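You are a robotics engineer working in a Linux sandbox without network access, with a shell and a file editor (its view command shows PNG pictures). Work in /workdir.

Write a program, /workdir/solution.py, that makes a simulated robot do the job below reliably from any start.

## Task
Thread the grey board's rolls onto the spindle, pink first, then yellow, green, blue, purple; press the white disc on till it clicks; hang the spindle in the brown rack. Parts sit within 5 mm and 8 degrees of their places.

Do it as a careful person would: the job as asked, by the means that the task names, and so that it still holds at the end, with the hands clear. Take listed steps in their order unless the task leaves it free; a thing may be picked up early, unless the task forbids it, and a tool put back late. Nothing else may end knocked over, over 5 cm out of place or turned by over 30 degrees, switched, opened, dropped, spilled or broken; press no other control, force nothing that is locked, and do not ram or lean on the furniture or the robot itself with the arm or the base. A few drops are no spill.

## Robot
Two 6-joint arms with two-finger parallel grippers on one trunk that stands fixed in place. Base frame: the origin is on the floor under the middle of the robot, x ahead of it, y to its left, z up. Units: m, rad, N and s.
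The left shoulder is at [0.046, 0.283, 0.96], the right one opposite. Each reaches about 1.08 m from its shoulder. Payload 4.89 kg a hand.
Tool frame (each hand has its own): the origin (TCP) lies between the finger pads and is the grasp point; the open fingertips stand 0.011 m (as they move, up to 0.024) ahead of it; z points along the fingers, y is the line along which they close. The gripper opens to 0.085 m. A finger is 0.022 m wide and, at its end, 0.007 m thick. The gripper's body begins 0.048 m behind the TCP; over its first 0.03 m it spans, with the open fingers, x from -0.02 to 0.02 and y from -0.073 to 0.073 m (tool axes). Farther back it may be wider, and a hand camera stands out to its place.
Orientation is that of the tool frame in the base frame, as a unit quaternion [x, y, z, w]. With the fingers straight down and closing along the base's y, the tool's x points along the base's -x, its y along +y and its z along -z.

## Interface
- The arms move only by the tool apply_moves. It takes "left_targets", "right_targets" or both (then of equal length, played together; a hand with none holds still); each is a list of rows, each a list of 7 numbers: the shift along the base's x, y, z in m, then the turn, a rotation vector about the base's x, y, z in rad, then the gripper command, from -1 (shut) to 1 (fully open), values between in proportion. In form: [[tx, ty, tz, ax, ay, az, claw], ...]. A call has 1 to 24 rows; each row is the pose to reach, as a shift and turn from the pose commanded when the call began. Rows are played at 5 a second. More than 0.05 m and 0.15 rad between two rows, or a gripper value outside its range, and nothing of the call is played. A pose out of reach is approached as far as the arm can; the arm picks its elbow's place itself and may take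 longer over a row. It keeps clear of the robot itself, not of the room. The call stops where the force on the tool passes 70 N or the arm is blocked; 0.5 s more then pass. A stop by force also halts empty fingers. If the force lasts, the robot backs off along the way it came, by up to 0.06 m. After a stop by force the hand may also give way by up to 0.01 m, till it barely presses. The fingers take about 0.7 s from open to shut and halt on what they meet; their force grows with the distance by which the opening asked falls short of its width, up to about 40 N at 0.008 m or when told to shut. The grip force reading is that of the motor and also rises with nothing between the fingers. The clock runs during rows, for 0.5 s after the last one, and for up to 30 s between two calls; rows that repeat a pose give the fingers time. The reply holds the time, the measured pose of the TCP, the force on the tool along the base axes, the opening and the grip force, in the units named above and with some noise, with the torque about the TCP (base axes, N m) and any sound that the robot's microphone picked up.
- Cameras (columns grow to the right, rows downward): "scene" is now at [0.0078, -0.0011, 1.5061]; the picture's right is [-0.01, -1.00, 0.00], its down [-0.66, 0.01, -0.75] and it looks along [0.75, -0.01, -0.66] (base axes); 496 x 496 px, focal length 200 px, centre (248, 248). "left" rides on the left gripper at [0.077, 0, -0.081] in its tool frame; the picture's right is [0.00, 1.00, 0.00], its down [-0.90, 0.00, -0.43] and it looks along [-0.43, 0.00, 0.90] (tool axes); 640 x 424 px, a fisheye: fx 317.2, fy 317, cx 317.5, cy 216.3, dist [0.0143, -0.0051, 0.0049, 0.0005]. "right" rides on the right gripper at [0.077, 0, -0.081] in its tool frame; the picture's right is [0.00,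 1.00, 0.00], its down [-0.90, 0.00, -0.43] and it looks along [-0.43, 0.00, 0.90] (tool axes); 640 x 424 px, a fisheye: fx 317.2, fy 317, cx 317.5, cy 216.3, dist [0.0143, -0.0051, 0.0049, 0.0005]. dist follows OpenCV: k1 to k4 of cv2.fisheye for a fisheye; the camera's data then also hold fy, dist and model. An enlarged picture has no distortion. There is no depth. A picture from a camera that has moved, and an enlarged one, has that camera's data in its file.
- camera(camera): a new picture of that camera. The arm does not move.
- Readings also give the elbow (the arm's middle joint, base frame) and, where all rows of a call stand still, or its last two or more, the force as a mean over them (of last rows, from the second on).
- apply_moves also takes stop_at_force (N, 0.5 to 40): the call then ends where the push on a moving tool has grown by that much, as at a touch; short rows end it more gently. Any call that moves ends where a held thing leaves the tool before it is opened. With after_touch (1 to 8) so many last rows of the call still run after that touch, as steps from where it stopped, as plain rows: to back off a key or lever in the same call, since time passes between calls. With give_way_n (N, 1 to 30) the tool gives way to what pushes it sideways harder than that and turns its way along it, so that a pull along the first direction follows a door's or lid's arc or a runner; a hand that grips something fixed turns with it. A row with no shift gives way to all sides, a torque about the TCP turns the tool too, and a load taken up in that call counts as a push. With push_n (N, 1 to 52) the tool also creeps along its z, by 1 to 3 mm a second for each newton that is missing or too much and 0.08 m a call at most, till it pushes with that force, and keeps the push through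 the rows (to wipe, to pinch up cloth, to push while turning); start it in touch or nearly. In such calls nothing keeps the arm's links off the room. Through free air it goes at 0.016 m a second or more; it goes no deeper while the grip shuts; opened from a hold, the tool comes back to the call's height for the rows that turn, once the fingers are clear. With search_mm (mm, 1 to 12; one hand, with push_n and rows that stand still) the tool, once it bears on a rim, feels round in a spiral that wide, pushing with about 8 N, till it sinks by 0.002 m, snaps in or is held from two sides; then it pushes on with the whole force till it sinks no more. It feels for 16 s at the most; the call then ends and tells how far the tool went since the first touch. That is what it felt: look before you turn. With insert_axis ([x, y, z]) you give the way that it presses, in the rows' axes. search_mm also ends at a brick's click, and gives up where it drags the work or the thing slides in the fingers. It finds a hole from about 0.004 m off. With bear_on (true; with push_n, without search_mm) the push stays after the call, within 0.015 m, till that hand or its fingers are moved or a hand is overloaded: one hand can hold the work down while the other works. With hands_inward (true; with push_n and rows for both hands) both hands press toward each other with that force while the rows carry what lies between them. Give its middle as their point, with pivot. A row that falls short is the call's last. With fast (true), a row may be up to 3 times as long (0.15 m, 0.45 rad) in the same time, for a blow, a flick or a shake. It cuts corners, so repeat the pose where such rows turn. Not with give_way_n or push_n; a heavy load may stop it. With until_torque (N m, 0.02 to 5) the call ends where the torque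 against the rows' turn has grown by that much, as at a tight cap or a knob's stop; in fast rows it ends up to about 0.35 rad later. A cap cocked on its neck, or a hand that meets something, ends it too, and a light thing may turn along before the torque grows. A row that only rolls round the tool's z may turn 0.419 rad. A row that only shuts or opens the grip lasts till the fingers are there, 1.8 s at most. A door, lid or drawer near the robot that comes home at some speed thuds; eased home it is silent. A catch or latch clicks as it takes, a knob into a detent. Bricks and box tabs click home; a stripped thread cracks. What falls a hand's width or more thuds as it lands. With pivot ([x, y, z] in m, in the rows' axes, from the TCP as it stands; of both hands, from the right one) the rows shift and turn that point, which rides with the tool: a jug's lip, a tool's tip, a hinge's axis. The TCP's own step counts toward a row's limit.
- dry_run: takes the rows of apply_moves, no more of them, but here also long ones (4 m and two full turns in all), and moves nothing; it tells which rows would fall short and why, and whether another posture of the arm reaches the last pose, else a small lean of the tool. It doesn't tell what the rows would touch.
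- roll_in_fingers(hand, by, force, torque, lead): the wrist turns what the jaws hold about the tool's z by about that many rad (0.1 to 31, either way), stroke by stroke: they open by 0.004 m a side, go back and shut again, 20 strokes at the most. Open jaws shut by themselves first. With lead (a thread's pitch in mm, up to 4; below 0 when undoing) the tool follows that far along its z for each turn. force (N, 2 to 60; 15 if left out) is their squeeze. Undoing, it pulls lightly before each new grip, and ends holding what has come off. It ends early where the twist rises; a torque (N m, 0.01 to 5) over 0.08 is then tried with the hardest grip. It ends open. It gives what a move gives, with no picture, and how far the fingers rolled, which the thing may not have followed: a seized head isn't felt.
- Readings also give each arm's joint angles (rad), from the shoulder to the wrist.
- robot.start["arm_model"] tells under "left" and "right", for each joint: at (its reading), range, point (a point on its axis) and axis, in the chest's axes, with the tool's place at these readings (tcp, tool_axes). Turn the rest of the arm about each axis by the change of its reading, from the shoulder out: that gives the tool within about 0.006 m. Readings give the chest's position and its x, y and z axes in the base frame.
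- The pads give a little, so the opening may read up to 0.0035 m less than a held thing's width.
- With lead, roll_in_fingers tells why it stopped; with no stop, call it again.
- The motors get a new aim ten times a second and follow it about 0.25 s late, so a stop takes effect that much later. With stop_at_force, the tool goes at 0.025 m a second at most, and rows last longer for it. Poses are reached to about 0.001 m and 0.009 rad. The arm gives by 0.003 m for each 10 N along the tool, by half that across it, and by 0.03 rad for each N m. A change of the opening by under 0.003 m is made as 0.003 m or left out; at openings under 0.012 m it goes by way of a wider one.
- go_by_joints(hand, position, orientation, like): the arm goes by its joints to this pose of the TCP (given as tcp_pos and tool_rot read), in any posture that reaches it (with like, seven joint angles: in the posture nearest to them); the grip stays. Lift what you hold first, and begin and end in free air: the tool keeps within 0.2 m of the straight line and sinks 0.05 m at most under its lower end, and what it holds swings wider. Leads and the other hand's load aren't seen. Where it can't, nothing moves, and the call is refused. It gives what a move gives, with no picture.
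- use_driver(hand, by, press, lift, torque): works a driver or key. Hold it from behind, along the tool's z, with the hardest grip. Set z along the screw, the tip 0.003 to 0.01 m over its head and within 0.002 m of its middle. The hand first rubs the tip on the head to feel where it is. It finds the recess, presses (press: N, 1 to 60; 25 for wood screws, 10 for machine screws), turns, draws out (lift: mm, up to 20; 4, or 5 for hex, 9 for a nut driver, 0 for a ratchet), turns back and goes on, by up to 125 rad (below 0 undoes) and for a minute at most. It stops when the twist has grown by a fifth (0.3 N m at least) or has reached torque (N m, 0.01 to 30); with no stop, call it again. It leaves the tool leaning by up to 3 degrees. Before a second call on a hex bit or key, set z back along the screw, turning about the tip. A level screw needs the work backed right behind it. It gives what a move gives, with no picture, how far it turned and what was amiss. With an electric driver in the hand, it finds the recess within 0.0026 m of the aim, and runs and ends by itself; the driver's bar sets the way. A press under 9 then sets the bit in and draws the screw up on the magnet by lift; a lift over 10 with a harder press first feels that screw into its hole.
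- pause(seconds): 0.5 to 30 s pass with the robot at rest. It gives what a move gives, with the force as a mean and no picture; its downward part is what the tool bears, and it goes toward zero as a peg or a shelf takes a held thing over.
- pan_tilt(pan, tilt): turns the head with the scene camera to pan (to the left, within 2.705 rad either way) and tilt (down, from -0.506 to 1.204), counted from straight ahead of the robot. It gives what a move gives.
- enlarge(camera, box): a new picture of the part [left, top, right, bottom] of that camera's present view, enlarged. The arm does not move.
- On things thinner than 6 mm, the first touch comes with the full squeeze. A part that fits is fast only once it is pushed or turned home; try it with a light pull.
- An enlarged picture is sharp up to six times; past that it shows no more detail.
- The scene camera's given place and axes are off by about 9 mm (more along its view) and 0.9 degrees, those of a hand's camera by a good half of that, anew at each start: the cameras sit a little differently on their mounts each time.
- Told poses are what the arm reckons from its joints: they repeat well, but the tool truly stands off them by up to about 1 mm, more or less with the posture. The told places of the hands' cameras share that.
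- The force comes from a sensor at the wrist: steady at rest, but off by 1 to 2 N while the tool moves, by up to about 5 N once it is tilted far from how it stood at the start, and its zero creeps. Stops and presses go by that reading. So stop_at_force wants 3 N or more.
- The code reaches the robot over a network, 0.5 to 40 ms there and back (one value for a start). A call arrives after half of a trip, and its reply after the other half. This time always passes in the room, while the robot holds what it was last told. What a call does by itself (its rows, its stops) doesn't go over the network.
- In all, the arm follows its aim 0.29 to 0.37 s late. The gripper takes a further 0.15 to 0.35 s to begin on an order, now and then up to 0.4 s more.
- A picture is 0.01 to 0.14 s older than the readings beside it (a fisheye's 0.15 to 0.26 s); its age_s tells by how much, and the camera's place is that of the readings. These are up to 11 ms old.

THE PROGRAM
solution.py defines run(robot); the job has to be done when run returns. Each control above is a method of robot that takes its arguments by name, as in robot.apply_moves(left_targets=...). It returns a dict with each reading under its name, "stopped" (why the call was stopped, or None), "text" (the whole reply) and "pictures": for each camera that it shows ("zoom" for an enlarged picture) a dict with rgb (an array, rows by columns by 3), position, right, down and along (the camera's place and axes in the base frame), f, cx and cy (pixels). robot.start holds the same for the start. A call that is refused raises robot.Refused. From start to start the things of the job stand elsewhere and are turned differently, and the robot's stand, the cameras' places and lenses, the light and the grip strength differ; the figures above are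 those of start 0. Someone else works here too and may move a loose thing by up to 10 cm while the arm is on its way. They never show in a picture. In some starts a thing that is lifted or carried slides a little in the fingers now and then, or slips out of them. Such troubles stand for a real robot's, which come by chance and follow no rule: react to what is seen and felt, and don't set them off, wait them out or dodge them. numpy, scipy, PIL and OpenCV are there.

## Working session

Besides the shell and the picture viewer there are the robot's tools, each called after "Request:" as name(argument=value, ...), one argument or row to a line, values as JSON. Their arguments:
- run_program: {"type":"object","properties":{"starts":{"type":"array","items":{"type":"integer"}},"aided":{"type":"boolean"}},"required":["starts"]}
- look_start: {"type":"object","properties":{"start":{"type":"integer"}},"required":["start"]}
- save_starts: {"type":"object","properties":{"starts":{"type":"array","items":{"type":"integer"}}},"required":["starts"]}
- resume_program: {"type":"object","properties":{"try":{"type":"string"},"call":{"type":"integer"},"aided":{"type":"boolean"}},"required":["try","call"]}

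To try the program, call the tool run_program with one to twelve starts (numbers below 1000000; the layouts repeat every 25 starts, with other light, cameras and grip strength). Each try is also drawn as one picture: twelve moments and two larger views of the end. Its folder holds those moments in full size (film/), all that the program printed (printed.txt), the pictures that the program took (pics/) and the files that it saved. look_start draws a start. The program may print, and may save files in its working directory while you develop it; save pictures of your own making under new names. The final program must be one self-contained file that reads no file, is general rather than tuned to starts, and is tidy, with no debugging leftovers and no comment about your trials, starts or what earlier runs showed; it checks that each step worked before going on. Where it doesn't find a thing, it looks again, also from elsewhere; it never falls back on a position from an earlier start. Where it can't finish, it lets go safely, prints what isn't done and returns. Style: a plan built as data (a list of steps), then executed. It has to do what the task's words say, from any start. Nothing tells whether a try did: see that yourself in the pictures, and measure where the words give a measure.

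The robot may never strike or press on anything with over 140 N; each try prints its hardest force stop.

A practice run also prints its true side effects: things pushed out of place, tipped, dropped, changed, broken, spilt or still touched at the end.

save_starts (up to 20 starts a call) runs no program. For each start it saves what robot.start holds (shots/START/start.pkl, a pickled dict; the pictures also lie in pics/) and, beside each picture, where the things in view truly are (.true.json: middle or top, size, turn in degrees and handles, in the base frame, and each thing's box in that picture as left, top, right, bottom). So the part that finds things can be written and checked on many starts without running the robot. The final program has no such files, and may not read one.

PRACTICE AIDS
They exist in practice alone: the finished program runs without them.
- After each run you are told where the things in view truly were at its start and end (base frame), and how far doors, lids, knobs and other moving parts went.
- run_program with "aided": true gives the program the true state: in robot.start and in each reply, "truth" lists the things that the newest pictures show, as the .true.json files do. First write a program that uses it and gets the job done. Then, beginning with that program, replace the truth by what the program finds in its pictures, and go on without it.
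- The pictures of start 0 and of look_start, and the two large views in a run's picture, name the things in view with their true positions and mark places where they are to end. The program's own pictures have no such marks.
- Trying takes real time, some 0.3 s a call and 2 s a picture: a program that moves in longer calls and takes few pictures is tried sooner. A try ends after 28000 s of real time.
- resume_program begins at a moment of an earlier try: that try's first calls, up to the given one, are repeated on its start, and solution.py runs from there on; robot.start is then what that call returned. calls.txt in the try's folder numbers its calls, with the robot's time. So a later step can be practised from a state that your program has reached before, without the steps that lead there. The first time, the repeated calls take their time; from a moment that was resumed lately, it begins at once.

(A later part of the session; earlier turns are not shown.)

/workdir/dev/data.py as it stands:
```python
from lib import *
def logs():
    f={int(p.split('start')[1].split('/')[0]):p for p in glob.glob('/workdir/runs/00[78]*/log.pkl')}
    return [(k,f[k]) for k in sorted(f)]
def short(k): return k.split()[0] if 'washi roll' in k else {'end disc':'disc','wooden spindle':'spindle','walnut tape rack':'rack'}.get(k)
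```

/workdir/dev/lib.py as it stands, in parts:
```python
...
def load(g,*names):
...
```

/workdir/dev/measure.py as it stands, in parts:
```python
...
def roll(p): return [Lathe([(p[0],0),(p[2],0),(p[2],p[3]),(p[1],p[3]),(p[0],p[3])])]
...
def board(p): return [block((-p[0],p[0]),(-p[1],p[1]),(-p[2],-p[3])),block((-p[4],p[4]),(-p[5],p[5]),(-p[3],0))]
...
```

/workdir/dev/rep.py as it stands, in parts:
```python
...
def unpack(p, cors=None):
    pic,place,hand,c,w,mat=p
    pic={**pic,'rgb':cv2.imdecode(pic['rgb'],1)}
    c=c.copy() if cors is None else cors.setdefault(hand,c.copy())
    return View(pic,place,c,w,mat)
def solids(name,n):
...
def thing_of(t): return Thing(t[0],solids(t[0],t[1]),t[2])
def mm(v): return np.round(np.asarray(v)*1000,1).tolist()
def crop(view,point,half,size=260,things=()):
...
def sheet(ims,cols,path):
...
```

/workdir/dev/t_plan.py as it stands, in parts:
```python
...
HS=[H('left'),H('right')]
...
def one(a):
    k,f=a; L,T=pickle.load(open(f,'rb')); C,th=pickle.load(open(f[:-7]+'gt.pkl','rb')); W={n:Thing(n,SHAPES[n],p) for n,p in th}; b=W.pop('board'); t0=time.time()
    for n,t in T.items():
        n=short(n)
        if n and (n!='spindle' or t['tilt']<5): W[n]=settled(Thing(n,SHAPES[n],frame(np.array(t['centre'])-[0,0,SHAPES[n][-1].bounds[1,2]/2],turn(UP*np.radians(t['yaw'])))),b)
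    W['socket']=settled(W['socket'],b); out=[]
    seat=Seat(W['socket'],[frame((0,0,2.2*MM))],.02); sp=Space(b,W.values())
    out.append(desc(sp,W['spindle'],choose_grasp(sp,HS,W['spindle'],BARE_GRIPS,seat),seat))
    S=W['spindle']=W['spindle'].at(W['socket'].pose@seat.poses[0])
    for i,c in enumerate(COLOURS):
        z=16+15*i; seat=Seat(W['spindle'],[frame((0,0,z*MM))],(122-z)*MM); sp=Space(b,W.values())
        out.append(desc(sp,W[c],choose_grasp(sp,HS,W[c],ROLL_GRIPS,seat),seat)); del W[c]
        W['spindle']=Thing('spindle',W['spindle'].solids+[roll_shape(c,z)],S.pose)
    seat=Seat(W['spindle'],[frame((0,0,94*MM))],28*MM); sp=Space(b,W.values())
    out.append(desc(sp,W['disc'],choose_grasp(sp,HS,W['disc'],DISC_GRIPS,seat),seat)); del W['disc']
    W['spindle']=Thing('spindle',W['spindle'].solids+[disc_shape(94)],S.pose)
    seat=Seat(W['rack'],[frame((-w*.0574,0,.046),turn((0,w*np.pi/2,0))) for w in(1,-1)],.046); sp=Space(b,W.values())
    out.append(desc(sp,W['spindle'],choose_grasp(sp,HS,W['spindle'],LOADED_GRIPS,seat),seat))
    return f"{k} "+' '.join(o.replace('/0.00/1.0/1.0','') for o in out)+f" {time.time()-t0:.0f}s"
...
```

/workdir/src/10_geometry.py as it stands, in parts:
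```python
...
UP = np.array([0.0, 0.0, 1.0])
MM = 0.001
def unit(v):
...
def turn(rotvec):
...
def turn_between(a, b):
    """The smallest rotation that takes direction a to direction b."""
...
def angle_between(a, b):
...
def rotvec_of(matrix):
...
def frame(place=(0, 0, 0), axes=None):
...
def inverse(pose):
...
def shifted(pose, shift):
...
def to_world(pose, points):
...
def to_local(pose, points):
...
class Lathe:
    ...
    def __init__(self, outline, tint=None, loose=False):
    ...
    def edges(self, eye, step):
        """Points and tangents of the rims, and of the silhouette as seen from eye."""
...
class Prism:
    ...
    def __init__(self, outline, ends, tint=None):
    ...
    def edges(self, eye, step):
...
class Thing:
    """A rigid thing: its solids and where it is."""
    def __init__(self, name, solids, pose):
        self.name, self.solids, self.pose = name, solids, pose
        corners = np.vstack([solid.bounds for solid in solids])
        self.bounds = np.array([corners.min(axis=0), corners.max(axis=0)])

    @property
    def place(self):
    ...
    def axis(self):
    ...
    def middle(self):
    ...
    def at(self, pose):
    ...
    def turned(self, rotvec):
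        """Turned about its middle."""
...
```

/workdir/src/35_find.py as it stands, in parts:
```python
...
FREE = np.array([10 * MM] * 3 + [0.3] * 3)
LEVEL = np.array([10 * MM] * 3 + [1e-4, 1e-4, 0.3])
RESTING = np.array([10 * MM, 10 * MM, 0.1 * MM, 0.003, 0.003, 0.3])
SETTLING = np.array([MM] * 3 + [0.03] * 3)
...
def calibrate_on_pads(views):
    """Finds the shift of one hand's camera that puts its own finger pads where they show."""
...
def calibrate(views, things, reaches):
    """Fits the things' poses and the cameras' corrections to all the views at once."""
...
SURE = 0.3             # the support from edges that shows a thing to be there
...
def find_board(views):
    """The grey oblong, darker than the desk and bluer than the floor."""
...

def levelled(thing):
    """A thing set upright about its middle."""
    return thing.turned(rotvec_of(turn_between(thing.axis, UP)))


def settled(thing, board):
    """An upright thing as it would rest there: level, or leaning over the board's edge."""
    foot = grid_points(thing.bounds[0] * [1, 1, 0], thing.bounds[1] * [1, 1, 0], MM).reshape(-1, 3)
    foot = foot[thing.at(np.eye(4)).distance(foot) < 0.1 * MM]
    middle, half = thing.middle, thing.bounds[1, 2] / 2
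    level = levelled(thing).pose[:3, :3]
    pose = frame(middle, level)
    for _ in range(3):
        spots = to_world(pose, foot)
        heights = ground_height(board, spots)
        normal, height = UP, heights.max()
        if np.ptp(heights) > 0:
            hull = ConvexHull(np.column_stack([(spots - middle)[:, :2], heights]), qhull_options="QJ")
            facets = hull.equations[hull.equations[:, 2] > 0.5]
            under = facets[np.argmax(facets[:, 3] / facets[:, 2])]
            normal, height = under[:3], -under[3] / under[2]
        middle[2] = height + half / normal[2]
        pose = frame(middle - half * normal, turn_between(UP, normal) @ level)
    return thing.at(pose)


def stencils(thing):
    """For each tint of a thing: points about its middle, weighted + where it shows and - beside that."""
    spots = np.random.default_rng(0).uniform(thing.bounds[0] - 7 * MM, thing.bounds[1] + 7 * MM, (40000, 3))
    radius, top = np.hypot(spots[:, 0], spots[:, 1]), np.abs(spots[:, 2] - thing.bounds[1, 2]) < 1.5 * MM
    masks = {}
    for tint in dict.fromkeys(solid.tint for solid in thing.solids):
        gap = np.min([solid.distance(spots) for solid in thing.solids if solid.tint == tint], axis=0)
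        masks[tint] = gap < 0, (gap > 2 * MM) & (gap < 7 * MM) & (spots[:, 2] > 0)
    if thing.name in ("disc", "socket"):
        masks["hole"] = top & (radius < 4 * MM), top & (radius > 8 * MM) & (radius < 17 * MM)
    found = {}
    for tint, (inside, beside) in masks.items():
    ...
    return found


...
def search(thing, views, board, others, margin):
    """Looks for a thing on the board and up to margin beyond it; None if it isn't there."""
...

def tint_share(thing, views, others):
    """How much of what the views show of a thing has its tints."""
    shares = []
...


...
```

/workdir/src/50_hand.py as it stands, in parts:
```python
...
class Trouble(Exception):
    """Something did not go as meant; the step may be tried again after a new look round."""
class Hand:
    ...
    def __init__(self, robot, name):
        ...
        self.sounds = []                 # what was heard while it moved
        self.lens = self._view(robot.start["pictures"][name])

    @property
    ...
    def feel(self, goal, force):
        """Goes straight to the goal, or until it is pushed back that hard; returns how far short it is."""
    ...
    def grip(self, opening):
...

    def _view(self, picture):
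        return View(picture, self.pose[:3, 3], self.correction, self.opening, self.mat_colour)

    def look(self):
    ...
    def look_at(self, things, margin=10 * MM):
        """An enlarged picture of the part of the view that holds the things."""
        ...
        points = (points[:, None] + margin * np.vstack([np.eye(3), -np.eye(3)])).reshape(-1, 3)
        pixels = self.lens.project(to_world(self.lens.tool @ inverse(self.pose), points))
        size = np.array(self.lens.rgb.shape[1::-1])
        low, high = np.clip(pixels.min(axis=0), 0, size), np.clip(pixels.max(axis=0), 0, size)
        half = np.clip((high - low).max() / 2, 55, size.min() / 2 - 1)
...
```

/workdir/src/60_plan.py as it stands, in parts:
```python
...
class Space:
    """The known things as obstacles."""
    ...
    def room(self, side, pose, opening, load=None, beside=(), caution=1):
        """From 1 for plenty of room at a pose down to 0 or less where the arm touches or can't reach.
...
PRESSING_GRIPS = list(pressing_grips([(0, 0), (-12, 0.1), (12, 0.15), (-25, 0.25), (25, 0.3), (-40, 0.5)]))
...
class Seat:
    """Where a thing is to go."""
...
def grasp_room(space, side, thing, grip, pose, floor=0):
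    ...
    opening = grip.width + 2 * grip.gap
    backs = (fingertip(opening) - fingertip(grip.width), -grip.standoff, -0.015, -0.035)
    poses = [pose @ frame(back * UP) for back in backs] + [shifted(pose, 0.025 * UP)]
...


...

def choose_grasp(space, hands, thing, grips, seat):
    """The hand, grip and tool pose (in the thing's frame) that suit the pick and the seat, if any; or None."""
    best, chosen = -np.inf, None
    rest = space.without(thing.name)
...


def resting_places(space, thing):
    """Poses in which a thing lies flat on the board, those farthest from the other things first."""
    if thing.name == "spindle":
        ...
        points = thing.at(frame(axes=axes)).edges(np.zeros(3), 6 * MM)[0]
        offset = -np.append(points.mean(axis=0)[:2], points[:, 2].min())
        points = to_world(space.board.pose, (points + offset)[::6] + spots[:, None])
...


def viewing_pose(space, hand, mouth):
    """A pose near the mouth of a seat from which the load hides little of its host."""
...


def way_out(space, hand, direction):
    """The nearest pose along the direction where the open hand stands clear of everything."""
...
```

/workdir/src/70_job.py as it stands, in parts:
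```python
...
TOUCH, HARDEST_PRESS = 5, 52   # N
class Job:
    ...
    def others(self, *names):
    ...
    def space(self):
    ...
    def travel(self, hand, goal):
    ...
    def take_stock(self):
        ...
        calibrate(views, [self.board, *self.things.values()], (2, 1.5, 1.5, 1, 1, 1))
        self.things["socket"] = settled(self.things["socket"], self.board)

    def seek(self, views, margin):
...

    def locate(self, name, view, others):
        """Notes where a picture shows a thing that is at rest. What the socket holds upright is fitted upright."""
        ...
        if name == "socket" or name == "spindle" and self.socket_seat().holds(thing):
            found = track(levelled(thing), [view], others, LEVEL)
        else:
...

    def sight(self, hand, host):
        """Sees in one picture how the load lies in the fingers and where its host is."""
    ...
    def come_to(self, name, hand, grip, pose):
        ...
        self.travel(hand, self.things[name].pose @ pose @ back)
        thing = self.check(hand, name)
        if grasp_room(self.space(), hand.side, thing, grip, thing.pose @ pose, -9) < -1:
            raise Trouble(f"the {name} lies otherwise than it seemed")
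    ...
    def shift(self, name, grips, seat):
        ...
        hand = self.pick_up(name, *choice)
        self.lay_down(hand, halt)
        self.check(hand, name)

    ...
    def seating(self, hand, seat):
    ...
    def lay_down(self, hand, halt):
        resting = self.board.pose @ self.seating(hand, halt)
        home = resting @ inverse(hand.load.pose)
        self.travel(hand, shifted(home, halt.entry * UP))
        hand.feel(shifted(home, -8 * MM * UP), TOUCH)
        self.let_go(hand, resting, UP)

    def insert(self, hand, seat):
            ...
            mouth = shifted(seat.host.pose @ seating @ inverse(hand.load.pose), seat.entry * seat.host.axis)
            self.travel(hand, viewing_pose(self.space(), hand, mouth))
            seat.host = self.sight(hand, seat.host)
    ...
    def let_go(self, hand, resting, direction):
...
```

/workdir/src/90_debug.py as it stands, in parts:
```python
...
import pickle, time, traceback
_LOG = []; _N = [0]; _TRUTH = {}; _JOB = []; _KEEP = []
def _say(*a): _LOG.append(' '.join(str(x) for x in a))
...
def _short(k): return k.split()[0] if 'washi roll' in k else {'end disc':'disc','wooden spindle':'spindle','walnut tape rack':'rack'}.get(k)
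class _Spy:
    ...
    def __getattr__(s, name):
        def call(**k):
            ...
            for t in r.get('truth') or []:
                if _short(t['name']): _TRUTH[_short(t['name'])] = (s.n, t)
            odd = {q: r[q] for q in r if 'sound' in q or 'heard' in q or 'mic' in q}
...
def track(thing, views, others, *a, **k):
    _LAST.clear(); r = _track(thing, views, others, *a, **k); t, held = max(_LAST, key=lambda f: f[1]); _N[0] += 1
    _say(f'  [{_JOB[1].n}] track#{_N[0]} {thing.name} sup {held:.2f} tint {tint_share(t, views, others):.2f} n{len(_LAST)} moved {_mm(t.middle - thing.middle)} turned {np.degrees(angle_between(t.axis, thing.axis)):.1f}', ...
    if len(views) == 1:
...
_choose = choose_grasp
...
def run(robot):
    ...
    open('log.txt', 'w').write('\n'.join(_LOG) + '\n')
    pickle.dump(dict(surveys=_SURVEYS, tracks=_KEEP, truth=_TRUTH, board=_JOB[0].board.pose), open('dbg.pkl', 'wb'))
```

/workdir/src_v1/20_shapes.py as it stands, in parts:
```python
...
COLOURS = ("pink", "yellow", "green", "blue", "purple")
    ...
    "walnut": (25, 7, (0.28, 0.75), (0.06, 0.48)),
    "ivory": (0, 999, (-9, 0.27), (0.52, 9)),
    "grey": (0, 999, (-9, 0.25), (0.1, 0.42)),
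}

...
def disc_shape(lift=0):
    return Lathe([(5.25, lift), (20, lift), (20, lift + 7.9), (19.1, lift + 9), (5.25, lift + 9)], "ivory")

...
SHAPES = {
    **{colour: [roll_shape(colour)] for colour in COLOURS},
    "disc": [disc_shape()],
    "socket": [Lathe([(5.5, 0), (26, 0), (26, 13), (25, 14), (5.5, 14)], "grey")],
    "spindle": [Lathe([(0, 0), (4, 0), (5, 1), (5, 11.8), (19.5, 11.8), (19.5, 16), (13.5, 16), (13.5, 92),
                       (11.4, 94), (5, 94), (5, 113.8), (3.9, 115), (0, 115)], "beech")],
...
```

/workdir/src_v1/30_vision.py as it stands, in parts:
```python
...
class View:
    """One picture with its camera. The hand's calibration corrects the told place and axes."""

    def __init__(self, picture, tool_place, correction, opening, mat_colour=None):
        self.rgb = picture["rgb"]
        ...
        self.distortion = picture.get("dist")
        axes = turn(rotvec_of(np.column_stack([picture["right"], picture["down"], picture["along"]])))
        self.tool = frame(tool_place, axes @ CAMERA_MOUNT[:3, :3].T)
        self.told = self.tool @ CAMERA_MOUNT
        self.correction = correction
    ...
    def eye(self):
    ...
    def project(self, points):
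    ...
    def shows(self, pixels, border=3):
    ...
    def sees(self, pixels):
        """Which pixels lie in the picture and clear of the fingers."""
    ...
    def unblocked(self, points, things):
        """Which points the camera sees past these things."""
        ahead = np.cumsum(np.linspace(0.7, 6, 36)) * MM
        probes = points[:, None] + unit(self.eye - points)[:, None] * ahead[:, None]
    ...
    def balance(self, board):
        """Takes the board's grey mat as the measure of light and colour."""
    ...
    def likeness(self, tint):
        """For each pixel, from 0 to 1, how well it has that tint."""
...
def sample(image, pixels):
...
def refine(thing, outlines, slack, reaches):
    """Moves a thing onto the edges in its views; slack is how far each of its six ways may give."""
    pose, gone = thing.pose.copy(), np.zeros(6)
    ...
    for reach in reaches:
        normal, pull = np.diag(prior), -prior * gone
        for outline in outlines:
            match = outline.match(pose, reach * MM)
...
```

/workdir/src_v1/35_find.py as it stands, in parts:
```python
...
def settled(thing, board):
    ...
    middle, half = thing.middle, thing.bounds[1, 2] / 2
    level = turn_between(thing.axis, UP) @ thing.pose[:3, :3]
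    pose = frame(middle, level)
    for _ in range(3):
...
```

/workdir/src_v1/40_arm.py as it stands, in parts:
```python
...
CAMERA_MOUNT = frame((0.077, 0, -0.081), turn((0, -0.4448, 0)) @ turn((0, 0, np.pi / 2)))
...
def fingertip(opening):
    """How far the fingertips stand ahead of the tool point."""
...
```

View /tmp/m.jpg

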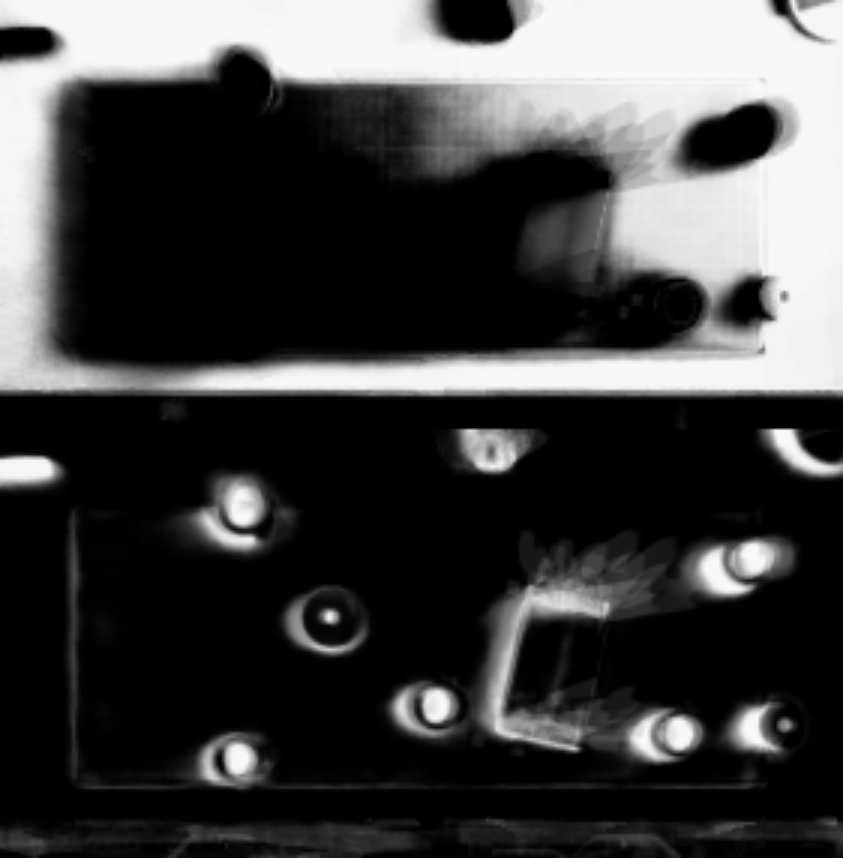

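```bash
cd /workdir; cat dev/t_find.py; python3 - <<'EOF'
def sub(path, a, b, n=1):
    s = open(path).read()
    assert s.count(a) >= 1, (path, a)
    open(path, 'w').write(s.replace(a, b) if n == 0 else s.replace(a, b, n))
p='/workdir/src/20_shapes.py'
sub(p,'''    "ivory": (0, 999, (-9, 0.27), (0.52, 9)),
    "grey": (0, 999, (-9, 0.25), (0.1, 0.42)),
''','')
sub(p,''', (5.25, lift + 9)], "ivory")''',''', (5.25, lift + 9)])''')
sub(p,''', (5.5, 14)], "grey")]''',''', (5.5, 14)])]''')
p='/workdir/src/35_find.py'
sub(p,'''dict.fromkeys(solid.tint for solid in thing.solids):''','''dict.fromkeys(solid.tint for solid in thing.solids if solid.tint):''')
sub(p,'''    if thing.name in ("disc", "socket"):
        masks["hole"]''','''    if not masks:
        masks["hole"]''')
sub(p,'''    """For each tint of a thing: points about its middle, weighted + where it shows and - beside that."""''',
'''    """For each tint of a thing: points about its middle, weighted + where it shows and - beside that.

    A colourless thing is known by the dark of its hole.
    """''')
s=open(p).read()
i=s.index('def tint_share(')
s=s[:i]+'''def has_tint(roll, views, others):
    """Whether what the views show of a roll has its colour."""
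    points, weights = stencils(roll)[roll.name]
    points = roll.middle + points[weights > 0] @ roll.pose[:3, :3].T
    shares = [[0]]
    for view in views:
        pixels = view.project(points[view.unblocked(points, others)])
        if view.sees(pixels).any():
            shares.append(sample(view.likeness(roll.name), pixels[view.sees(pixels)]))
    return np.concatenate(shares).mean() > 0.1


def track(thing, views, others, turns=None):
    """The thing fitted near where it was; None if it is gone.

    Given turns, it may also have tipped: a little, or by about one of them.
    """
    best, held = fit_edges(thing, views, others, LEVEL, 5 * MM, 0 if turns is None else SETTLING)
    starts = [] if turns is None else [thing, *map(thing.turned, turns)]
    for start in starts:
        other, more = fit_edges(start, views, others, FREE, 5 * MM if start is thing else 10 * MM)
        if more > 1.06 * held:
            best, held = other, more
        if held > 1.5 * SURE:
            break
    return best if held > SURE and (thing.name not in COLOURS or has_tint(best, views, others)) else None


'''
open(p,'w').write(s)

p='/workdir/src/30_vision.py'
sub(p,'''        normal, pull = np.diag(prior), -prior * gone
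''','''        spin = np.append(np.zeros(3), pose[:3, 2] * thing.is_round / 1e-4)
        normal, pull = np.diag(prior) + np.outer(spin, spin), -prior * gone
''')
sub(p,'''    """Moves a thing onto the edges in its views; slack is how far each of its six ways may give."""''',
'''    """Moves a thing onto the edges in its views; slack is how far each of its six ways may give."""''')
sub(p,"np.cumsum(np.linspace(0.7, 6, 36)) * MM","np.cumsum(np.linspace(0.7, 8, 44)) * MM")
sub(p,'''    def __init__(self, picture, tool_place, correction, opening, mat_colour=None):''','''    def __init__(self, picture, tool, correction, opening, mat_colour=None):''')
sub(p,'''        axes = turn(rotvec_of(np.column_stack([picture["right"], picture["down"], picture["along"]])))
        self.tool = frame(tool_place, axes @ CAMERA_MOUNT[:3, :3].T)
''','''        self.tool = tool
''')
p='/workdir/src/10_geometry.py'
sub(p,'''        self.bounds = np.array([corners.min(axis=0), corners.max(axis=0)])
''','''        self.bounds = np.array([corners.min(axis=0), corners.max(axis=0)])
        self.is_round = all(isinstance(solid, Lathe) for solid in solids)
''')
p='/workdir/src/50_hand.py'
sub(p,'''        self.lens = self._view(robot.start["pictures"][name])
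''','''        self.first_picture = robot.start["pictures"][name]
''')
sub(p,'''    def _view(self, picture):
        return View(picture, self.pose[:3, 3], self.correction, self.opening, self.mat_colour)
''','''    def lens(self):
        """The camera in the tool frame: it tells where points would show, without a new picture."""
        return View(self.first_picture, np.eye(4), self.correction, self.opening)

    def _view(self, picture):
        axes = turn(rotvec_of(np.column_stack([picture["right"], picture["down"], picture["along"]])))
        tool = frame(self.pose[:3, 3], axes @ CAMERA_MOUNT[:3, :3].T)
        return View(picture, tool, self.correction, self.opening, self.mat_colour)
''')
sub(p,'''        pixels = self.lens.project(to_world(self.lens.tool @ inverse(self.pose), points))
        size = np.array(self.lens.rgb.shape[1::-1])
''','''        pixels = self.lens().project(to_local(self.pose, points))
        size = np.array(self.first_picture["rgb"].shape[1::-1])
''')
p='/workdir/src/60_plan.py'
sub(p,"fingertip(opening) - fingertip(grip.width), -grip","fingertip(grip.width) - fingertip(opening), -grip")
sub(p,'''    """Poses in which a thing lies flat on the board, those farthest from the other things first."""''','''    """Poses in which a thing lies just over the board, those farthest from the other things first."""''')
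sub(p,"points[:, 2].min())","points[:, 2].min() - 3 * MM)")
s=open(p).read()
i=s.index('def viewing_pose('); j=s.index('def way_out')
s=s[:i]+'''def viewing_pose(space, hand, mouth, host):
    """A pose near the mouth of a seat from which the fingers and their load hide little of the host."""
    lens, points = hand.lens(), host.edges(mouth[:3, 3], 6 * MM)[0]
    points = points[::len(points) // 120 + 1]
    back = -unit(mouth[:3, 0] * (1 - UP))

    def merit(choice):
        far, angle, up = choice
        local = to_local(shifted(mouth, far * turn(UP * angle) @ back + up * UP), points)
        shown = lens.sees(lens.project(local)) & lens.unblocked(local, [hand.load])
        return min(shown.mean(), 0.8) - 4 * (far + up) - 0.02 * abs(angle)

    choices = itertools.product((0.02, 0.035, 0.05, 0.07, 0.09), np.radians(range(-135, 181, 45)), (0.012, 0.04))
    for far, angle, up in sorted(choices, key=merit, reverse=True):
        pose = shifted(mouth, far * turn(UP * angle) @ back + up * UP)
        if space.room(hand.side, pose, hand.opening, hand.load) > 0.5:
            return pose
    return mouth


'''+s[j:]
open(p,'w').write(s)
p='/workdir/src/70_job.py'
sub(p,"viewing_pose(self.space(), hand, mouth))","viewing_pose(self.space(), hand, mouth, seat.host))")
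sub(p,"track(levelled(thing), [view], others, LEVEL)","track(levelled(thing), [view], others)")
sub(p,'''        resting = self.board.pose @ self.seating(hand, halt)
        home = resting @ inverse(hand.load.pose)
        self.travel(hand, shifted(home, halt.entry * UP))
        hand.feel(shifted(home, -8 * MM * UP), TOUCH)
        self.let_go(hand, resting, UP)
''','''        home = self.board.pose @ self.seating(hand, halt) @ inverse(hand.load.pose)
        self.travel(hand, shifted(home, halt.entry * UP))
        hand.feel(shifted(home, -12 * MM * UP), TOUCH)
        self.let_go(hand, hand.pose @ hand.load.pose, UP)
''')
p='/workdir/src/90_debug.py'
sub(p,''' tint {tint_share(t, views, others):.2f}''','')
sub(p,'''t, held = max(_LAST, key=lambda f: f[1]);''','''t, held = ([f for f in _LAST if f[0] is r] or [max(_LAST, key=lambda f: f[1])])[0];''')
sub(p,'''def choose_grasp(space, hands, thing, grips, seat):
    r = _choose(space, hands, thing, grips, seat)
    _say(''','''def choose_grasp(space, hands, thing, grips, seat):
    r = _choose(space, hands, thing, grips, seat)
    if thing is _JOB[0].things.get(thing.name): _say(''')
p='/workdir/dev/rep.py'
sub(p,'''    return View(pic,place,c,w,mat)''','''    return View(pic,tool_of(pic,place),c,w,mat)
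def tool_of(picture,place):
    if np.shape(place)==(4,4): return place
    axes = turn(rotvec_of(np.column_stack([picture["right"], picture["down"], picture["along"]])))
    return frame(place, axes @ CAMERA_MOUNT[:3, :3].T)''')
EOF
cat > dev/t_track.py <<'EOF'
from rep import *
from multiprocessing import Pool
_f=fit_edges; L=[]
def fit_edges(*a):
    r=_f(*a); L.append(r); return r
import rep; rep.fit_edges=fit_edges
TIPS = [(0.3, 0, 0), (-0.3, 0, 0), (0, 0.3, 0), (0, -0.3, 0)]
def one(f):
    D=pickle.load(open(f,'rb')); out=[]
    for n,p,ths,a,k,tr in D['tracks']:
        if tr is None: continue
        T=[thing_of(t) for t in ths]; v=unpack(p); L.clear()
        turns=k.get('turns', a[0] if a and np.ndim(a[0])==2 else None)
        r=track(T[0],[v],T[2:],turns)
        t,h=([x for x in L if x[0] is r] or [max(L,key=lambda x:x[1])])[0]
        e=t.middle-tr[1]['centre']; ti=np.degrees(angle_between(t.axis,UP))
        out.append((f.split('/')[-2],n,t.name,round(h,2),mm(e),round(ti,1),tr[1]['tilt'],r is not None,[round(x[1],2) for x in L]))
    return out
if __name__=='__main__':
    fs=[f for a in sys.argv[1:] for f in sorted(glob.glob(f'/workdir/runs/{a}*/dbg.pkl'))]
    with Pool(2) as p: R=sum(p.map(one,fs),[])
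    for r in R:
        if not r[7] or r[3]<.42 or np.linalg.norm(r[4])>2.2 or abs(r[5]-r[6])>2.5: print(*r)
    E=np.array([r[4] for r in R]); print(len(R),'mean',E.mean(0),'sd',E.std(0))
EOF
cd dev; export OMP_NUM_THREADS=1 OPENBLAS_NUM_THREADS=1; time python3 t_track.py 009 012; python3 t_plan.py 2>&1 | tail -3
```

```text
from data import *; load(globals(),'00','10','20','30','35','40')
from multiprocessing import Pool
def one(a):
    k,f=a; L,T=pickle.load(open(f,'rb')); t0=time.time(); T={short(n):t for n,t in T.items() if short(n)}
    C={'left':np.zeros(7),'right':np.zeros(7)}
    V=[View(l['pic'],l['pos'],C[l['hand']],l['w']) for l in L if l['tag']=='survey']
    for h in C: calibrate_on_pads([v for v in V if v.correction is C[h]])
    c0={h:c.copy() for h,c in C.items()}
    b=find_board(V); calibrate(V,[b],[8,8,6,6,4,4,3,3,2,2,1.5,1,1]); t1=time.time(); z1=b.place[2]
    for v in V: v.balance(b)
    found=[]; res={}
    for n in(*COLOURS,'rack','spindle','disc','socket'):
        fits=search(Thing(n,SHAPES[n],np.eye(4)),V,b,found,0.15 if n=='spindle' else 0.06)
        found.append(fits[0][1]); far=[x for x in fits if np.linalg.norm(x[1].middle-fits[0][1].middle)>.02]
        res[n]=[fits[0][0],fits[0][2],far[0][0] if far else 0,far[0][2] if far else 0]
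    t2=time.time(); calibrate(V,[b]+found,[2,1.5,1.5,1,1,1,1])
    for t in found:
        tr=T.get(t.name)
        e=(t.middle-tr['centre'])*1000 if tr else to_local(b.pose,t.place)*1000*np.sign(b.pose[0,0])-[20.5,75.3,0]
        res[t.name]+=[*e,np.degrees(np.arccos(abs(t.axis[2])))-(min(tr["tilt"],180-tr["tilt"]) if tr else 0)]
    pickle.dump((C,[(t.name,t.pose) for t in [b]+found]),open(f[:-7]+'gt.pkl','wb'))
    return k,res,[z1*1000,b.place[2]*1000,t1-t0,t2-t1],{h:(C[h]-c0[h])*1000 for h in C}
if __name__=='__main__':
    with Pool(2) as p: R=p.map(one,[a for a in logs() if len(sys.argv)<2 or str(a[0]) in sys.argv[1:]])
    print('z1 z2 t t',np.array([r[2] for r in R]).mean(0),np.array([r[2] for r in R]).std(0))
    A=np.array([c for r in R for c in r[3].values()]); print('cam-pads',A.mean(0),A.std(0),np.abs(A).max(0))
    for n in R[0][1]:
        A=np.array([r[1][n] for r in R]); bad=(np.abs(A[:,4:7]).max(1)>2.5)|(np.abs(A[:,7])>5); G=A[~bad] if (~bad).any() else A
        print(n,'tint',G[:,0].min().round(2),np.median(G[:,0]).round(2),'edge',G[:,1].min().round(2),np.median(G[:,1]).round(2),'rival',G[:,2:4].max(0),'err',G[:,4:].mean(0).round(1),G[:,4:].std(0).round(1))
        for r,a in zip(np.array([r[0] for r in R])[bad],A[bad][:8]): print('    BAD',r,a)
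009_start1 8 yellow 0.7 [-1.1, 0.6, -1.1] 2.6 0 True [0.7, 0.73]
012_start1 7 spindle 0.45 [-2.0, 0.2, 2.4] 0.0 0 True [0.45]
012_start1 28 disc 0.49 [1.7, -0.6, 3.2] 17.5 0 True [0.46, 0.49]
012_start1 36 rack 0.4 [0.0, 0.7, 0.4] 0.6 0 True [0.4, 0.4, 0.22, 0.15, 0.21, 0.22]
76 mean [-0.35 -0.01 -0.17] sd [0.61 0.44 1.04]
    raise self._value
TypeError: Seat.__init__() missing 1 required positional argument: 'leeway'
real	0m8.138s
user	0m13.221s
sys	0m0.678s
```

```bash
cd /workdir; cat > dev/ed.py <<'EOF'
def sub(path, a, b, n=1):
    path = path if path.startswith('/') else __import__('glob').glob(f'/workdir/src/{path}*')[0]
    s = open(path).read()
    assert s.count(a) >= 1, (path, a)
    open(path, 'w').write(s.replace(a, b) if n == 0 else s.replace(a, b, n))
def between(path, a, b, new):
    path = path if path.startswith('/') else __import__('glob').glob(f'/workdir/src/{path}*')[0]
    s = open(path).read(); i = s.index(a); j = s.index(b, i) if b else len(s)
    open(path, 'w').write(s[:i] + new + s[j:])
EOF
cd dev; python3 - <<'EOF'
from ed import *
sub('35','''RESTING = ''','''STEADY = np.array([10 * MM, 10 * MM, 0.8 * MM, 1e-4, 1e-4, 0.3])
RESTING = ''')
sub('35','''fit_edges(thing, views, others, LEVEL, 5 * MM''','''fit_edges(thing, views, others, STEADY, 5 * MM''')
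between('70','    def locate(','    def sight(','''    def locate(self, name, view, others, turns=None):
        """Notes where a picture shows a thing that is at rest."""
        found = track(self.things[name], [view], others, turns)
        if found is None:
            raise Trouble(f"the {name} is not where it was")
        self.things[name] = found
        return found

    def check(self, hand, name, turns=None):
        return self.locate(name, hand.look_at([self.things[name]]), self.others(name), turns)

''')
sub('70','''        thing = self.check(hand, name)
        if grasp_room''','''        thing = self.check(hand, name, TIPS)
        if grasp_room''')
sub('70','''        self.lay_down(hand, halt)
        self.check(hand, name)''','''        self.lay_down(hand, halt)
        self.check(hand, name, TIPS)''')
sub('70','''        self.things["socket"] = settled(self.things["socket"], self.board)
''','''        for name, thing in self.things.items():
            resting = settled(thing, self.board)
            if angle_between(resting.axis, thing.axis) < 0.12:
                self.things[name] = thing.turned(rotvec_of(turn_between(thing.axis, resting.axis)))
''')
sub('35','''def levelled(thing):
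    """A thing set upright about its middle."""
    return thing.turned(rotvec_of(turn_between(thing.axis, UP)))


''','')
sub('35','''    level = levelled(thing).pose[:3, :3]
''','''    level = turn_between(thing.axis, UP) @ thing.pose[:3, :3]
''')
sub('/workdir/dev/t_plan.py',',.02); sp',',.02,0); sp')
sub('/workdir/dev/t_plan.py','*MM); sp','*MM,0); sp',0)
sub('/workdir/dev/t_plan.py',',.046); sp',',.046,0); sp')
sub('/workdir/dev/t_plan.py','''    seat=Seat(W['rack']''','''    r=choose_grasp(Space(b,W.values()),HS,W['spindle'],PRESSING_GRIPS,None); out.append('P:'+(f"{r[0].name[0]}{r[1].cost}" if r else 'NONE'))
    seat=Seat(W['rack']''')
EOF
cat > t_find.py <<'EOF'
# t_find.py old | run-prefixes ; env ONLY=disc,socket
from rep import *
from data import logs, short
import rep
from multiprocessing import Pool
L=[]; _f=fit_edges
def fe(*a):
    r=_f(*a); L.append(r); return r
rep.fit_edges=fe
NAMES=("rack", "spindle", *COLOURS, "disc", "socket")
def one(f):
    t0=time.time(); C={'left':np.zeros(7),'right':np.zeros(7)}
    if f.endswith('log.pkl'):
        Lg,T=pickle.load(open(f,'rb')); T={short(n):t for n,t in T.items() if short(n)}
        V=[View(l['pic'],tool_of(l['pic'],l['pos']),C[l['hand']],l['w']) for l in Lg if l['tag']=='survey']
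        b=None
    else:
        D=pickle.load(open(f,'rb')); V=[unpack(p,C) for p in [s for s in D['surveys'] if len(s)>=9][0]]; T=D['first']
    for h in C: calibrate_on_pads([v for v in V if v.correction is C[h]][:4])
    b=find_board(V); calibrate(V,[b],[8,8,6,6,4,4,3,3,2,2,1.5,1,1])
    for v in V: v.balance(b)
    found=[]; res={}
    for n in os.environ.get('ONLY',','.join(NAMES)).split(','):
        L.clear(); t=search(Thing(n,SHAPES[n],np.eye(4)),V,b,found,0.06)
        if t is None and n=='spindle': t=search(Thing(n,SHAPES[n],np.eye(4)),V,b,found,0.15)
        tr=T.get(n)
        if t is None: res[n]=[max([h for _,h in L],default=0),0,99,99,99,99]; continue
        found.append(t); h=[h for x,h in L if x is t][0]
        e=(t.middle-tr['centre'])*1000 if tr else to_local(b.pose,t.place)*1000*np.sign(b.pose[0,0])-[20.5,75.3,0]
        res[n]=[h,max([h for x,h in L if np.linalg.norm(x.middle-t.middle)>.02],default=0),*e,np.degrees(np.arccos(abs(t.axis[2])))-(min(tr["tilt"],180-tr["tilt"]) if tr else 0)]
    return f.split('/')[-2],res,time.time()-t0
if __name__=='__main__':
    fs=[f for _,f in logs()] if sys.argv[1]=='old' else [f for a in sys.argv[1:] for f in sorted(glob.glob(f'/workdir/runs/{a}/dbg.pkl'))]
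    with Pool(2) as p: R=p.map(one,fs,1)
    print('time',np.mean([r[2] for r in R]))
    for n in R[0][1]:
        A=np.array([r[1][n] for r in R]); bad=(np.abs(A[:,2:5]).max(1)>2.5)|(np.abs(A[:,5])>6); G=A[~bad] if (~bad).any() else A
        print(n,'edge',G[:,0].min().round(2),np.median(G[:,0]).round(2),'rival',G[:,1].max().round(2),'err',G[:,2:].mean(0).round(1),G[:,2:].std(0).round(1))
        for r,a in zip(np.array([r[0] for r in R])[bad],A[bad][:8]): print('    BAD',r,a)
EOF
python3 - <<'EOF'
from ed import *
sub('90','''                if _short(t['name']): _TRUTH[_short(t['name'])] = (s.n, t)''','''                if _short(t['name']): _TRUTH[_short(t['name'])] = (s.n, t); _FIRST.setdefault(_short(t['name']), t)''')
sub('90','_KEEP = []','_KEEP = []; _FIRST = {}')
sub('90','truth=_TRUTH,','truth=_TRUTH, first=_FIRST,')
EOF
export OMP_NUM_THREADS=1 OPENBLAS_NUM_THREADS=1; python3 t_track.py 009 012; python3 t_plan.py; time ONLY=rack,disc,socket python3 t_find.py old
```

```text
009_start1 8 yellow 0.7 [-1.1, 0.6, -1.1] 2.6 0 True [0.7, 0.73]
012_start1 7 spindle 0.45 [-2.0, 0.2, 2.3] 0.0 0 True [0.45]
012_start1 36 rack 0.4 [0.0, 0.8, 0.3] 0.6 0 True [0.4, 0.4, 0.22, 0.15, 0.21, 0.22]
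76 mean [-0.38 -0.01 -0.2 ] sd [0.56 0.44 0.96]
0 NONE l-25/0.00/1.0/0.8 r-35/0.10/1.0/1.0 l-25 r-25 r-25 r-40/0.40/1.0/1.0 P:r0.1 r60 1s
1 l-25 r-25/0.00/1.0/0.8 r-25 l-25 l-25 l-25 l-15 P:l0 r60 0s
3 r-65/0.20/1.0/1.0 r-25/0.00/1.0/0.8 r-25 r-25 r-35/0.10/1.0/1.0 l-25 l-15 P:r0 r60 1s
4 l-25 r-25/0.00/1.0/0.8 r-25 l-25 r-25 l-25 r-25/0.10/1.0/1.0 P:l0 r60 1s
5 r-25 l-25/0.00/1.0/0.8 r-25 r-25 r-25 r-35/0.10/1.0/1.0 r-15 P:r0 l60 1s
6 r-25 l-25/0.00/1.0/0.8 r-25 r-25 r-25 l-25 r-15 P:r0 r60 1s
7 r-25 l-25/0.00/1.0/0.8 r-25 r-35/0.10/0.9/1.0 r-25 r-25 r-15 P:r0 r60 0s
8 l-25 l-25/0.00/1.0/0.8 r-25 l-25 r-25 r-25 r-40/0.40/1.0/1.0 P:l0 r60 1s
9 l-25 l-25/0.00/1.0/0.8 r-25 l-25 r-25 r-25 l-15 P:l0 l60 0s
10 r-25 r-25/0.00/1.0/0.8 r-25 r-25 r-25 r-25 r-15 P:r0 r60 1s
11 l-25 l-25/0.00/1.0/0.8 r-25 l-25 r-25 l-25 l-25/0.10/1.0/1.0 P:l0 l60 1s
12 r-25 l-25/0.00/1.0/0.8 r-25 r-25 r-25 l-25 l-15 P:r0 r60 1s
13 r-25 l-25/0.00/1.0/0.8 l-25 l-25 r-25 l-25 l-15 P:l0 r60 0s
14 NONE r-25/0.00/1.0/0.8 r-25 r-25 r-25 r-25 r-15 P:r0 r60 1s
15 l-25 l-25/0.00/1.0/0.8 r-25 l-25 r-25 l-25 l-15 P:l0 r60 0s
16 NONE r-25/0.00/1.0/0.8 r-25 l-25 r-25 r-25 r-15 P:r0 r60 1s
17 l-25 l-25/0.00/1.0/0.8 r-25 r-45/0.30/1.0/1.0 r-25 l-25 l-15 P:l0 r60 1s
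18 l-25 l-25/0.00/1.0/0.8 r-25 r-25 r-25 r-25 l-15 P:r0 l60 1s
19 r-25 r-25/0.00/1.0/0.8 r-25 l-25 r-25 l-25 r-15 P:r0 r60 0s
20 NONE r-25/0.00/1.0/0.8 r-25 l-25 r-25 l-25 r-15 P:r0 r60 1s
21 r-25 l-25/0.00/1.0/0.8 r-25 r-25 r-25 l-25 r-15 P:r0 l60 0s
22 l-25 l-25/0.00/1.0/0.8 r-25 l-25 r-25 r-25/0.00/0.7/1.0 r-15 P:l0 r60 1s
23 l-25 r-25/0.00/1.0/0.8 l-35/0.10/0.8/1.0 l-25 r-25 l-25 r-15 P:l0 r60 0s
24 l-25 l-25/0.00/1.0/0.8 r-25 r-25/0.00/0.9/1.0 r-25 l-25 r-15 P:l0 r60 0s
time 11.398779213428497
rack edge 0.43 0.48 rival 0.2 err [ 0.  -0.2  0.5  0.3] [0.5 0.5 0.5 0.2]
    BAD 007_start7 [ 0.26  0.   99.   99.   99.   99.  ]
    BAD 008_start13 [ 0.16  0.   99.   99.   99.   99.  ]
disc edge 0.39 0.52 rival 0.31 err [-0.  -0.5  0.5  0.8] [0.6 0.6 0.7 1. ]
    BAD 007_start0 [ 0.23  0.   99.   99.   99.   99.  ]
    BAD 008_start14 [ 0.3  0.  99.  99.  99.  99. ]
    BAD 008_start17 [ 0.22  0.   99.   99.   99.   99.  ]
socket edge 0.34 0.42 rival 0.31 err [-0.4 -0.8  0.4  0.9] [0.2 0.8 0.4 0.3]
real	2m22.595s
user	4m23.536s
sys	0m7.742s
```

```bash
cd /workdir/dev; cat > t_one.py <<'EOF'
# t_one.py run:name ...
from t_find import *
def prep(f):
    C={'left':np.zeros(7),'right':np.zeros(7)}
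    if f.endswith('log.pkl'):
        Lg,T=pickle.load(open(f,'rb')); T={short(n):t for n,t in T.items() if short(n)}
        V=[View(l['pic'],tool_of(l['pic'],l['pos']),C[l['hand']],l['w']) for l in Lg if l['tag']=='survey']
    else:
        D=pickle.load(open(f,'rb')); V=[unpack(p,C) for p in [s for s in D['surveys'] if len(s)>=9][0]]; T=D['first']
    for h in C: calibrate_on_pads([v for v in V if v.correction is C[h]][:4])
    b=find_board(V); calibrate(V,[b],[8,8,6,6,4,4,3,3,2,2,1.5,1,1])
    for v in V: v.balance(b)
    return V,b,T
_m=match_tints; M=[]
def mt(*a):
    for x in _m(*a): M.append(x); yield x
rep.match_tints=mt
def case(a):
    r,n=a.split(':'); f=(glob.glob(f'/workdir/runs/{r}/log.pkl')+glob.glob(f'/workdir/runs/{r}/dbg.pkl'))[0]; V,b,T=prep(f); tr=T[n]; c=np.array(tr['centre'])
    L.clear(); M.clear(); t=search(Thing(n,SHAPES[n],np.eye(4)),V,b,[],0.06)
    o=f"{a} true {c} yaw {tr['yaw']} tilt {tr['tilt']} local {mm(to_local(b.pose,c))}\n"
    o+='  tints '+str([(round(float(s),2),mm(x.middle-c)) for s,x in sorted(M,key=lambda x:-x[0]) if np.linalg.norm(x.middle-c)<.04][:3])+f' all {sorted([round(float(s),2) for s,x in M])[::-1][:7]}\n'
    near=sorted([x for x in L if np.linalg.norm(x[0].middle-c)<.04],key=lambda x:-x[1])
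    o+='  fits '+str([(round(h,2),mm(x.middle-c),round(np.degrees(angle_between(x.axis,UP)))) for x,h in near[:4]])
    th=Thing(n,SHAPES[n],np.eye(4)); s=settled(th.at(frame(c-th.middle,turn(UP*np.radians(tr['yaw'])))),b); ft,h=_f(s,V,[],RESTING,.005,SETTLING)
    o+=f"\n  from truth: settled {mm(s.middle-c)} tilt {np.degrees(angle_between(s.axis,UP)):.0f} -> {h:.2f} {mm(ft.middle-c)}"
    ims=[crop(v,c,.9*np.ptp(th.bounds,axis=0).max()+.01,things=[t or (near[0][0] if near else ft)]) for v in V if v.shows(v.project(c[None]))[0]]
    return o,(ims+[np.zeros((260,260,3),np.uint8)]*6)[:6]
if __name__=='__main__':
    with Pool(2) as p: R=p.map(case,sys.argv[1:],1)
    for o,_ in R: print(o)
    sheet(sum([i for _,i in R],[]),6,'/tmp/m.jpg')
EOF
export OMP_NUM_THREADS=1 OPENBLAS_NUM_THREADS=1; python3 t_one.py 007_start7:rack 008_start13:rack 007_start0:disc 008_start14:disc 008_start17:disc
```

```text
multiprocessing.pool.RemoteTraceback: 
"""
Traceback (most recent call last):
  File "/workdir/dev/t_one.py", line 25, in case
    th=Thing(n,SHAPES[n],np.eye(4)); s=settled(th.at(frame(c-th.middle,turn(UP*np.radians(tr['yaw'])))),b); ft,h=_f(s,V,[],RESTING,.005,SETTLING)
                                                                                                                 ^^
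NameError: name '_f' is not defined. Did you mean: 'f'?
"""

The above exception was the direct cause of the following exception:

Traceback (most recent call last):
  File "/workdir/dev/t_one.py", line 30, in <module>
    with Pool(2) as p: R=p.map(case,sys.argv[1:],1)
                         ~~~~~^^^^^^^^^^^^^^^^^^^^^
NameError: name '_f' is not defined
```

View /tmp/m.jpg

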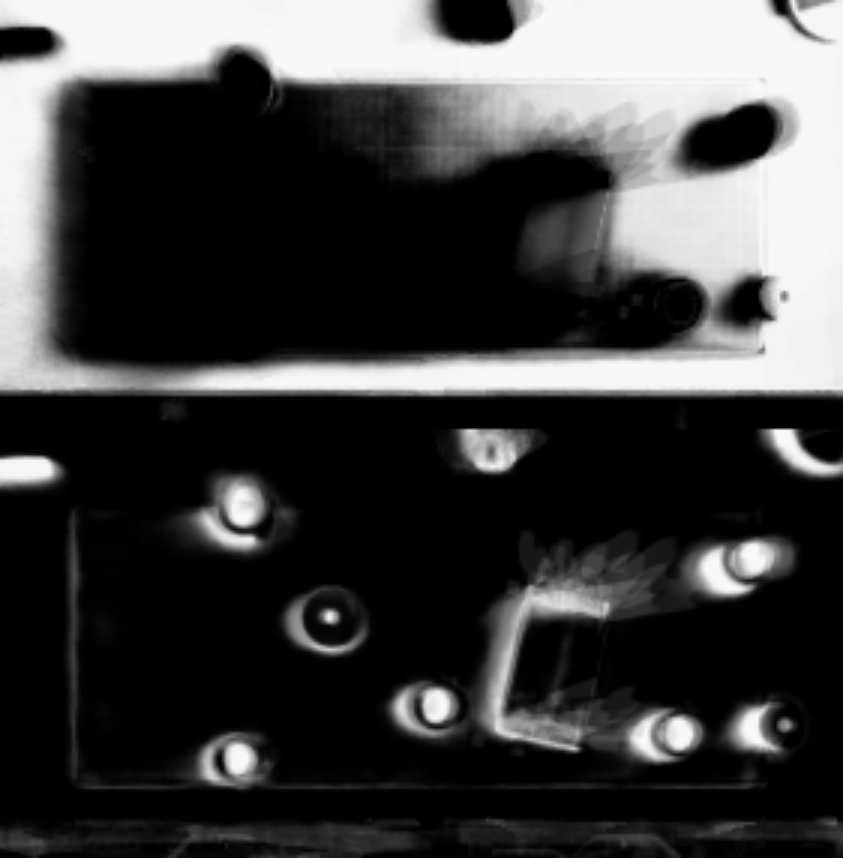

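```bash
cd /workdir/dev; sed -i 's/ft,h=_f(/ft,h=fe(/' t_one.py; export OMP_NUM_THREADS=1 OPENBLAS_NUM_THREADS=1; python3 t_one.py 007_start7:rack 008_start13:rack 007_start0:disc 008_start14:disc 008_start17:disc
```

```text
007_start7:rack true [ 0.93 -0.33  0.79] yaw 110.0 tilt 9 local [126.6, -191.8, 32.1]
  tints [(0.34, [19.0, -10.1, -8.3]), (0.29, [14.5, -11.0, -4.7])] all [0.34, 0.29, 0.17, 0.17, 0.16]
  fits [(0.26, [5.6, 0.6, -2.3], 10), (0.23, [9.6, -0.6, -2.8], 10)]
  from truth: settled [-0.0, -0.0, -0.6] tilt 9 -> 0.44 [1.2, 0.3, -0.8]
008_start13:rack true [ 0.88 -0.13  0.79] yaw 161.0 tilt 7 local [122.4, -104.9, 32.3]
  tints [(0.28, [6.1, -20.1, -3.3])] all [0.28, 0.15, 0.11]
  fits [(0.16, [0.5, -24.4, -1.8], 8)]
  from truth: settled [-0.0, -0.0, -0.1] tilt 7 -> 0.45 [-0.2, 1.0, 0.6]
007_start0:disc true [ 0.97 -0.17  0.76] yaw 9.0 tilt 25 local [120.9, -96.8, 3.1]
  tints [(0.63, [5.0, -1.2, 7.2]), (0.49, [-16.2, 7.1, -5.2])] all [0.9, 0.73, 0.71, 0.68, 0.63, 0.61, 0.61]
  fits [(0.23, [-3.2, 0.7, 0.3], 67), (0.22, [-2.1, 0.8, -0.2], 105)]
  from truth: settled [-0.0, -0.0, 0.3] tilt 23 -> 0.39 [-0.4, 0.3, 1.2]
008_start14:disc true [ 0.73 -0.28  0.76] yaw -69.0 tilt 26 local [-119.7, -72.8, 4.1]
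  tints [(0.79, [-3.7, -4.3, 2.7]), (0.79, [-2.6, -3.4, -5.0])] all [0.91, 0.9, 0.82, 0.82, 0.79, 0.79, 0.68]
  fits [(0.3, [-2.3, -4.6, -0.1], 107), (0.27, [-1.9, -3.6, 0.5], 72)]
  from truth: settled [0.0, 0.0, -0.2] tilt 25 -> 0.50 [-0.0, -0.5, -0.2]
008_start17:disc true [ 0.68 -0.03  0.76] yaw 52.0 tilt 27 local [-119.6, -18.6, 4.6]
  tints [(0.83, [-2.4, 3.1, 3.8]), (0.76, [-3.1, -1.1, -5.6])] all [0.87, 0.86, 0.83, 0.8, 0.8, 0.76, 0.69]
  fits [(0.22, [-0.7, -2.3, 9.5], 97), (0.21, [-0.6, -1.9, 10.3], 81)]
  from truth: settled [0.0, 0.0, -0.6] tilt 25 -> 0.47 [-0.1, -1.5, 0.0]
```

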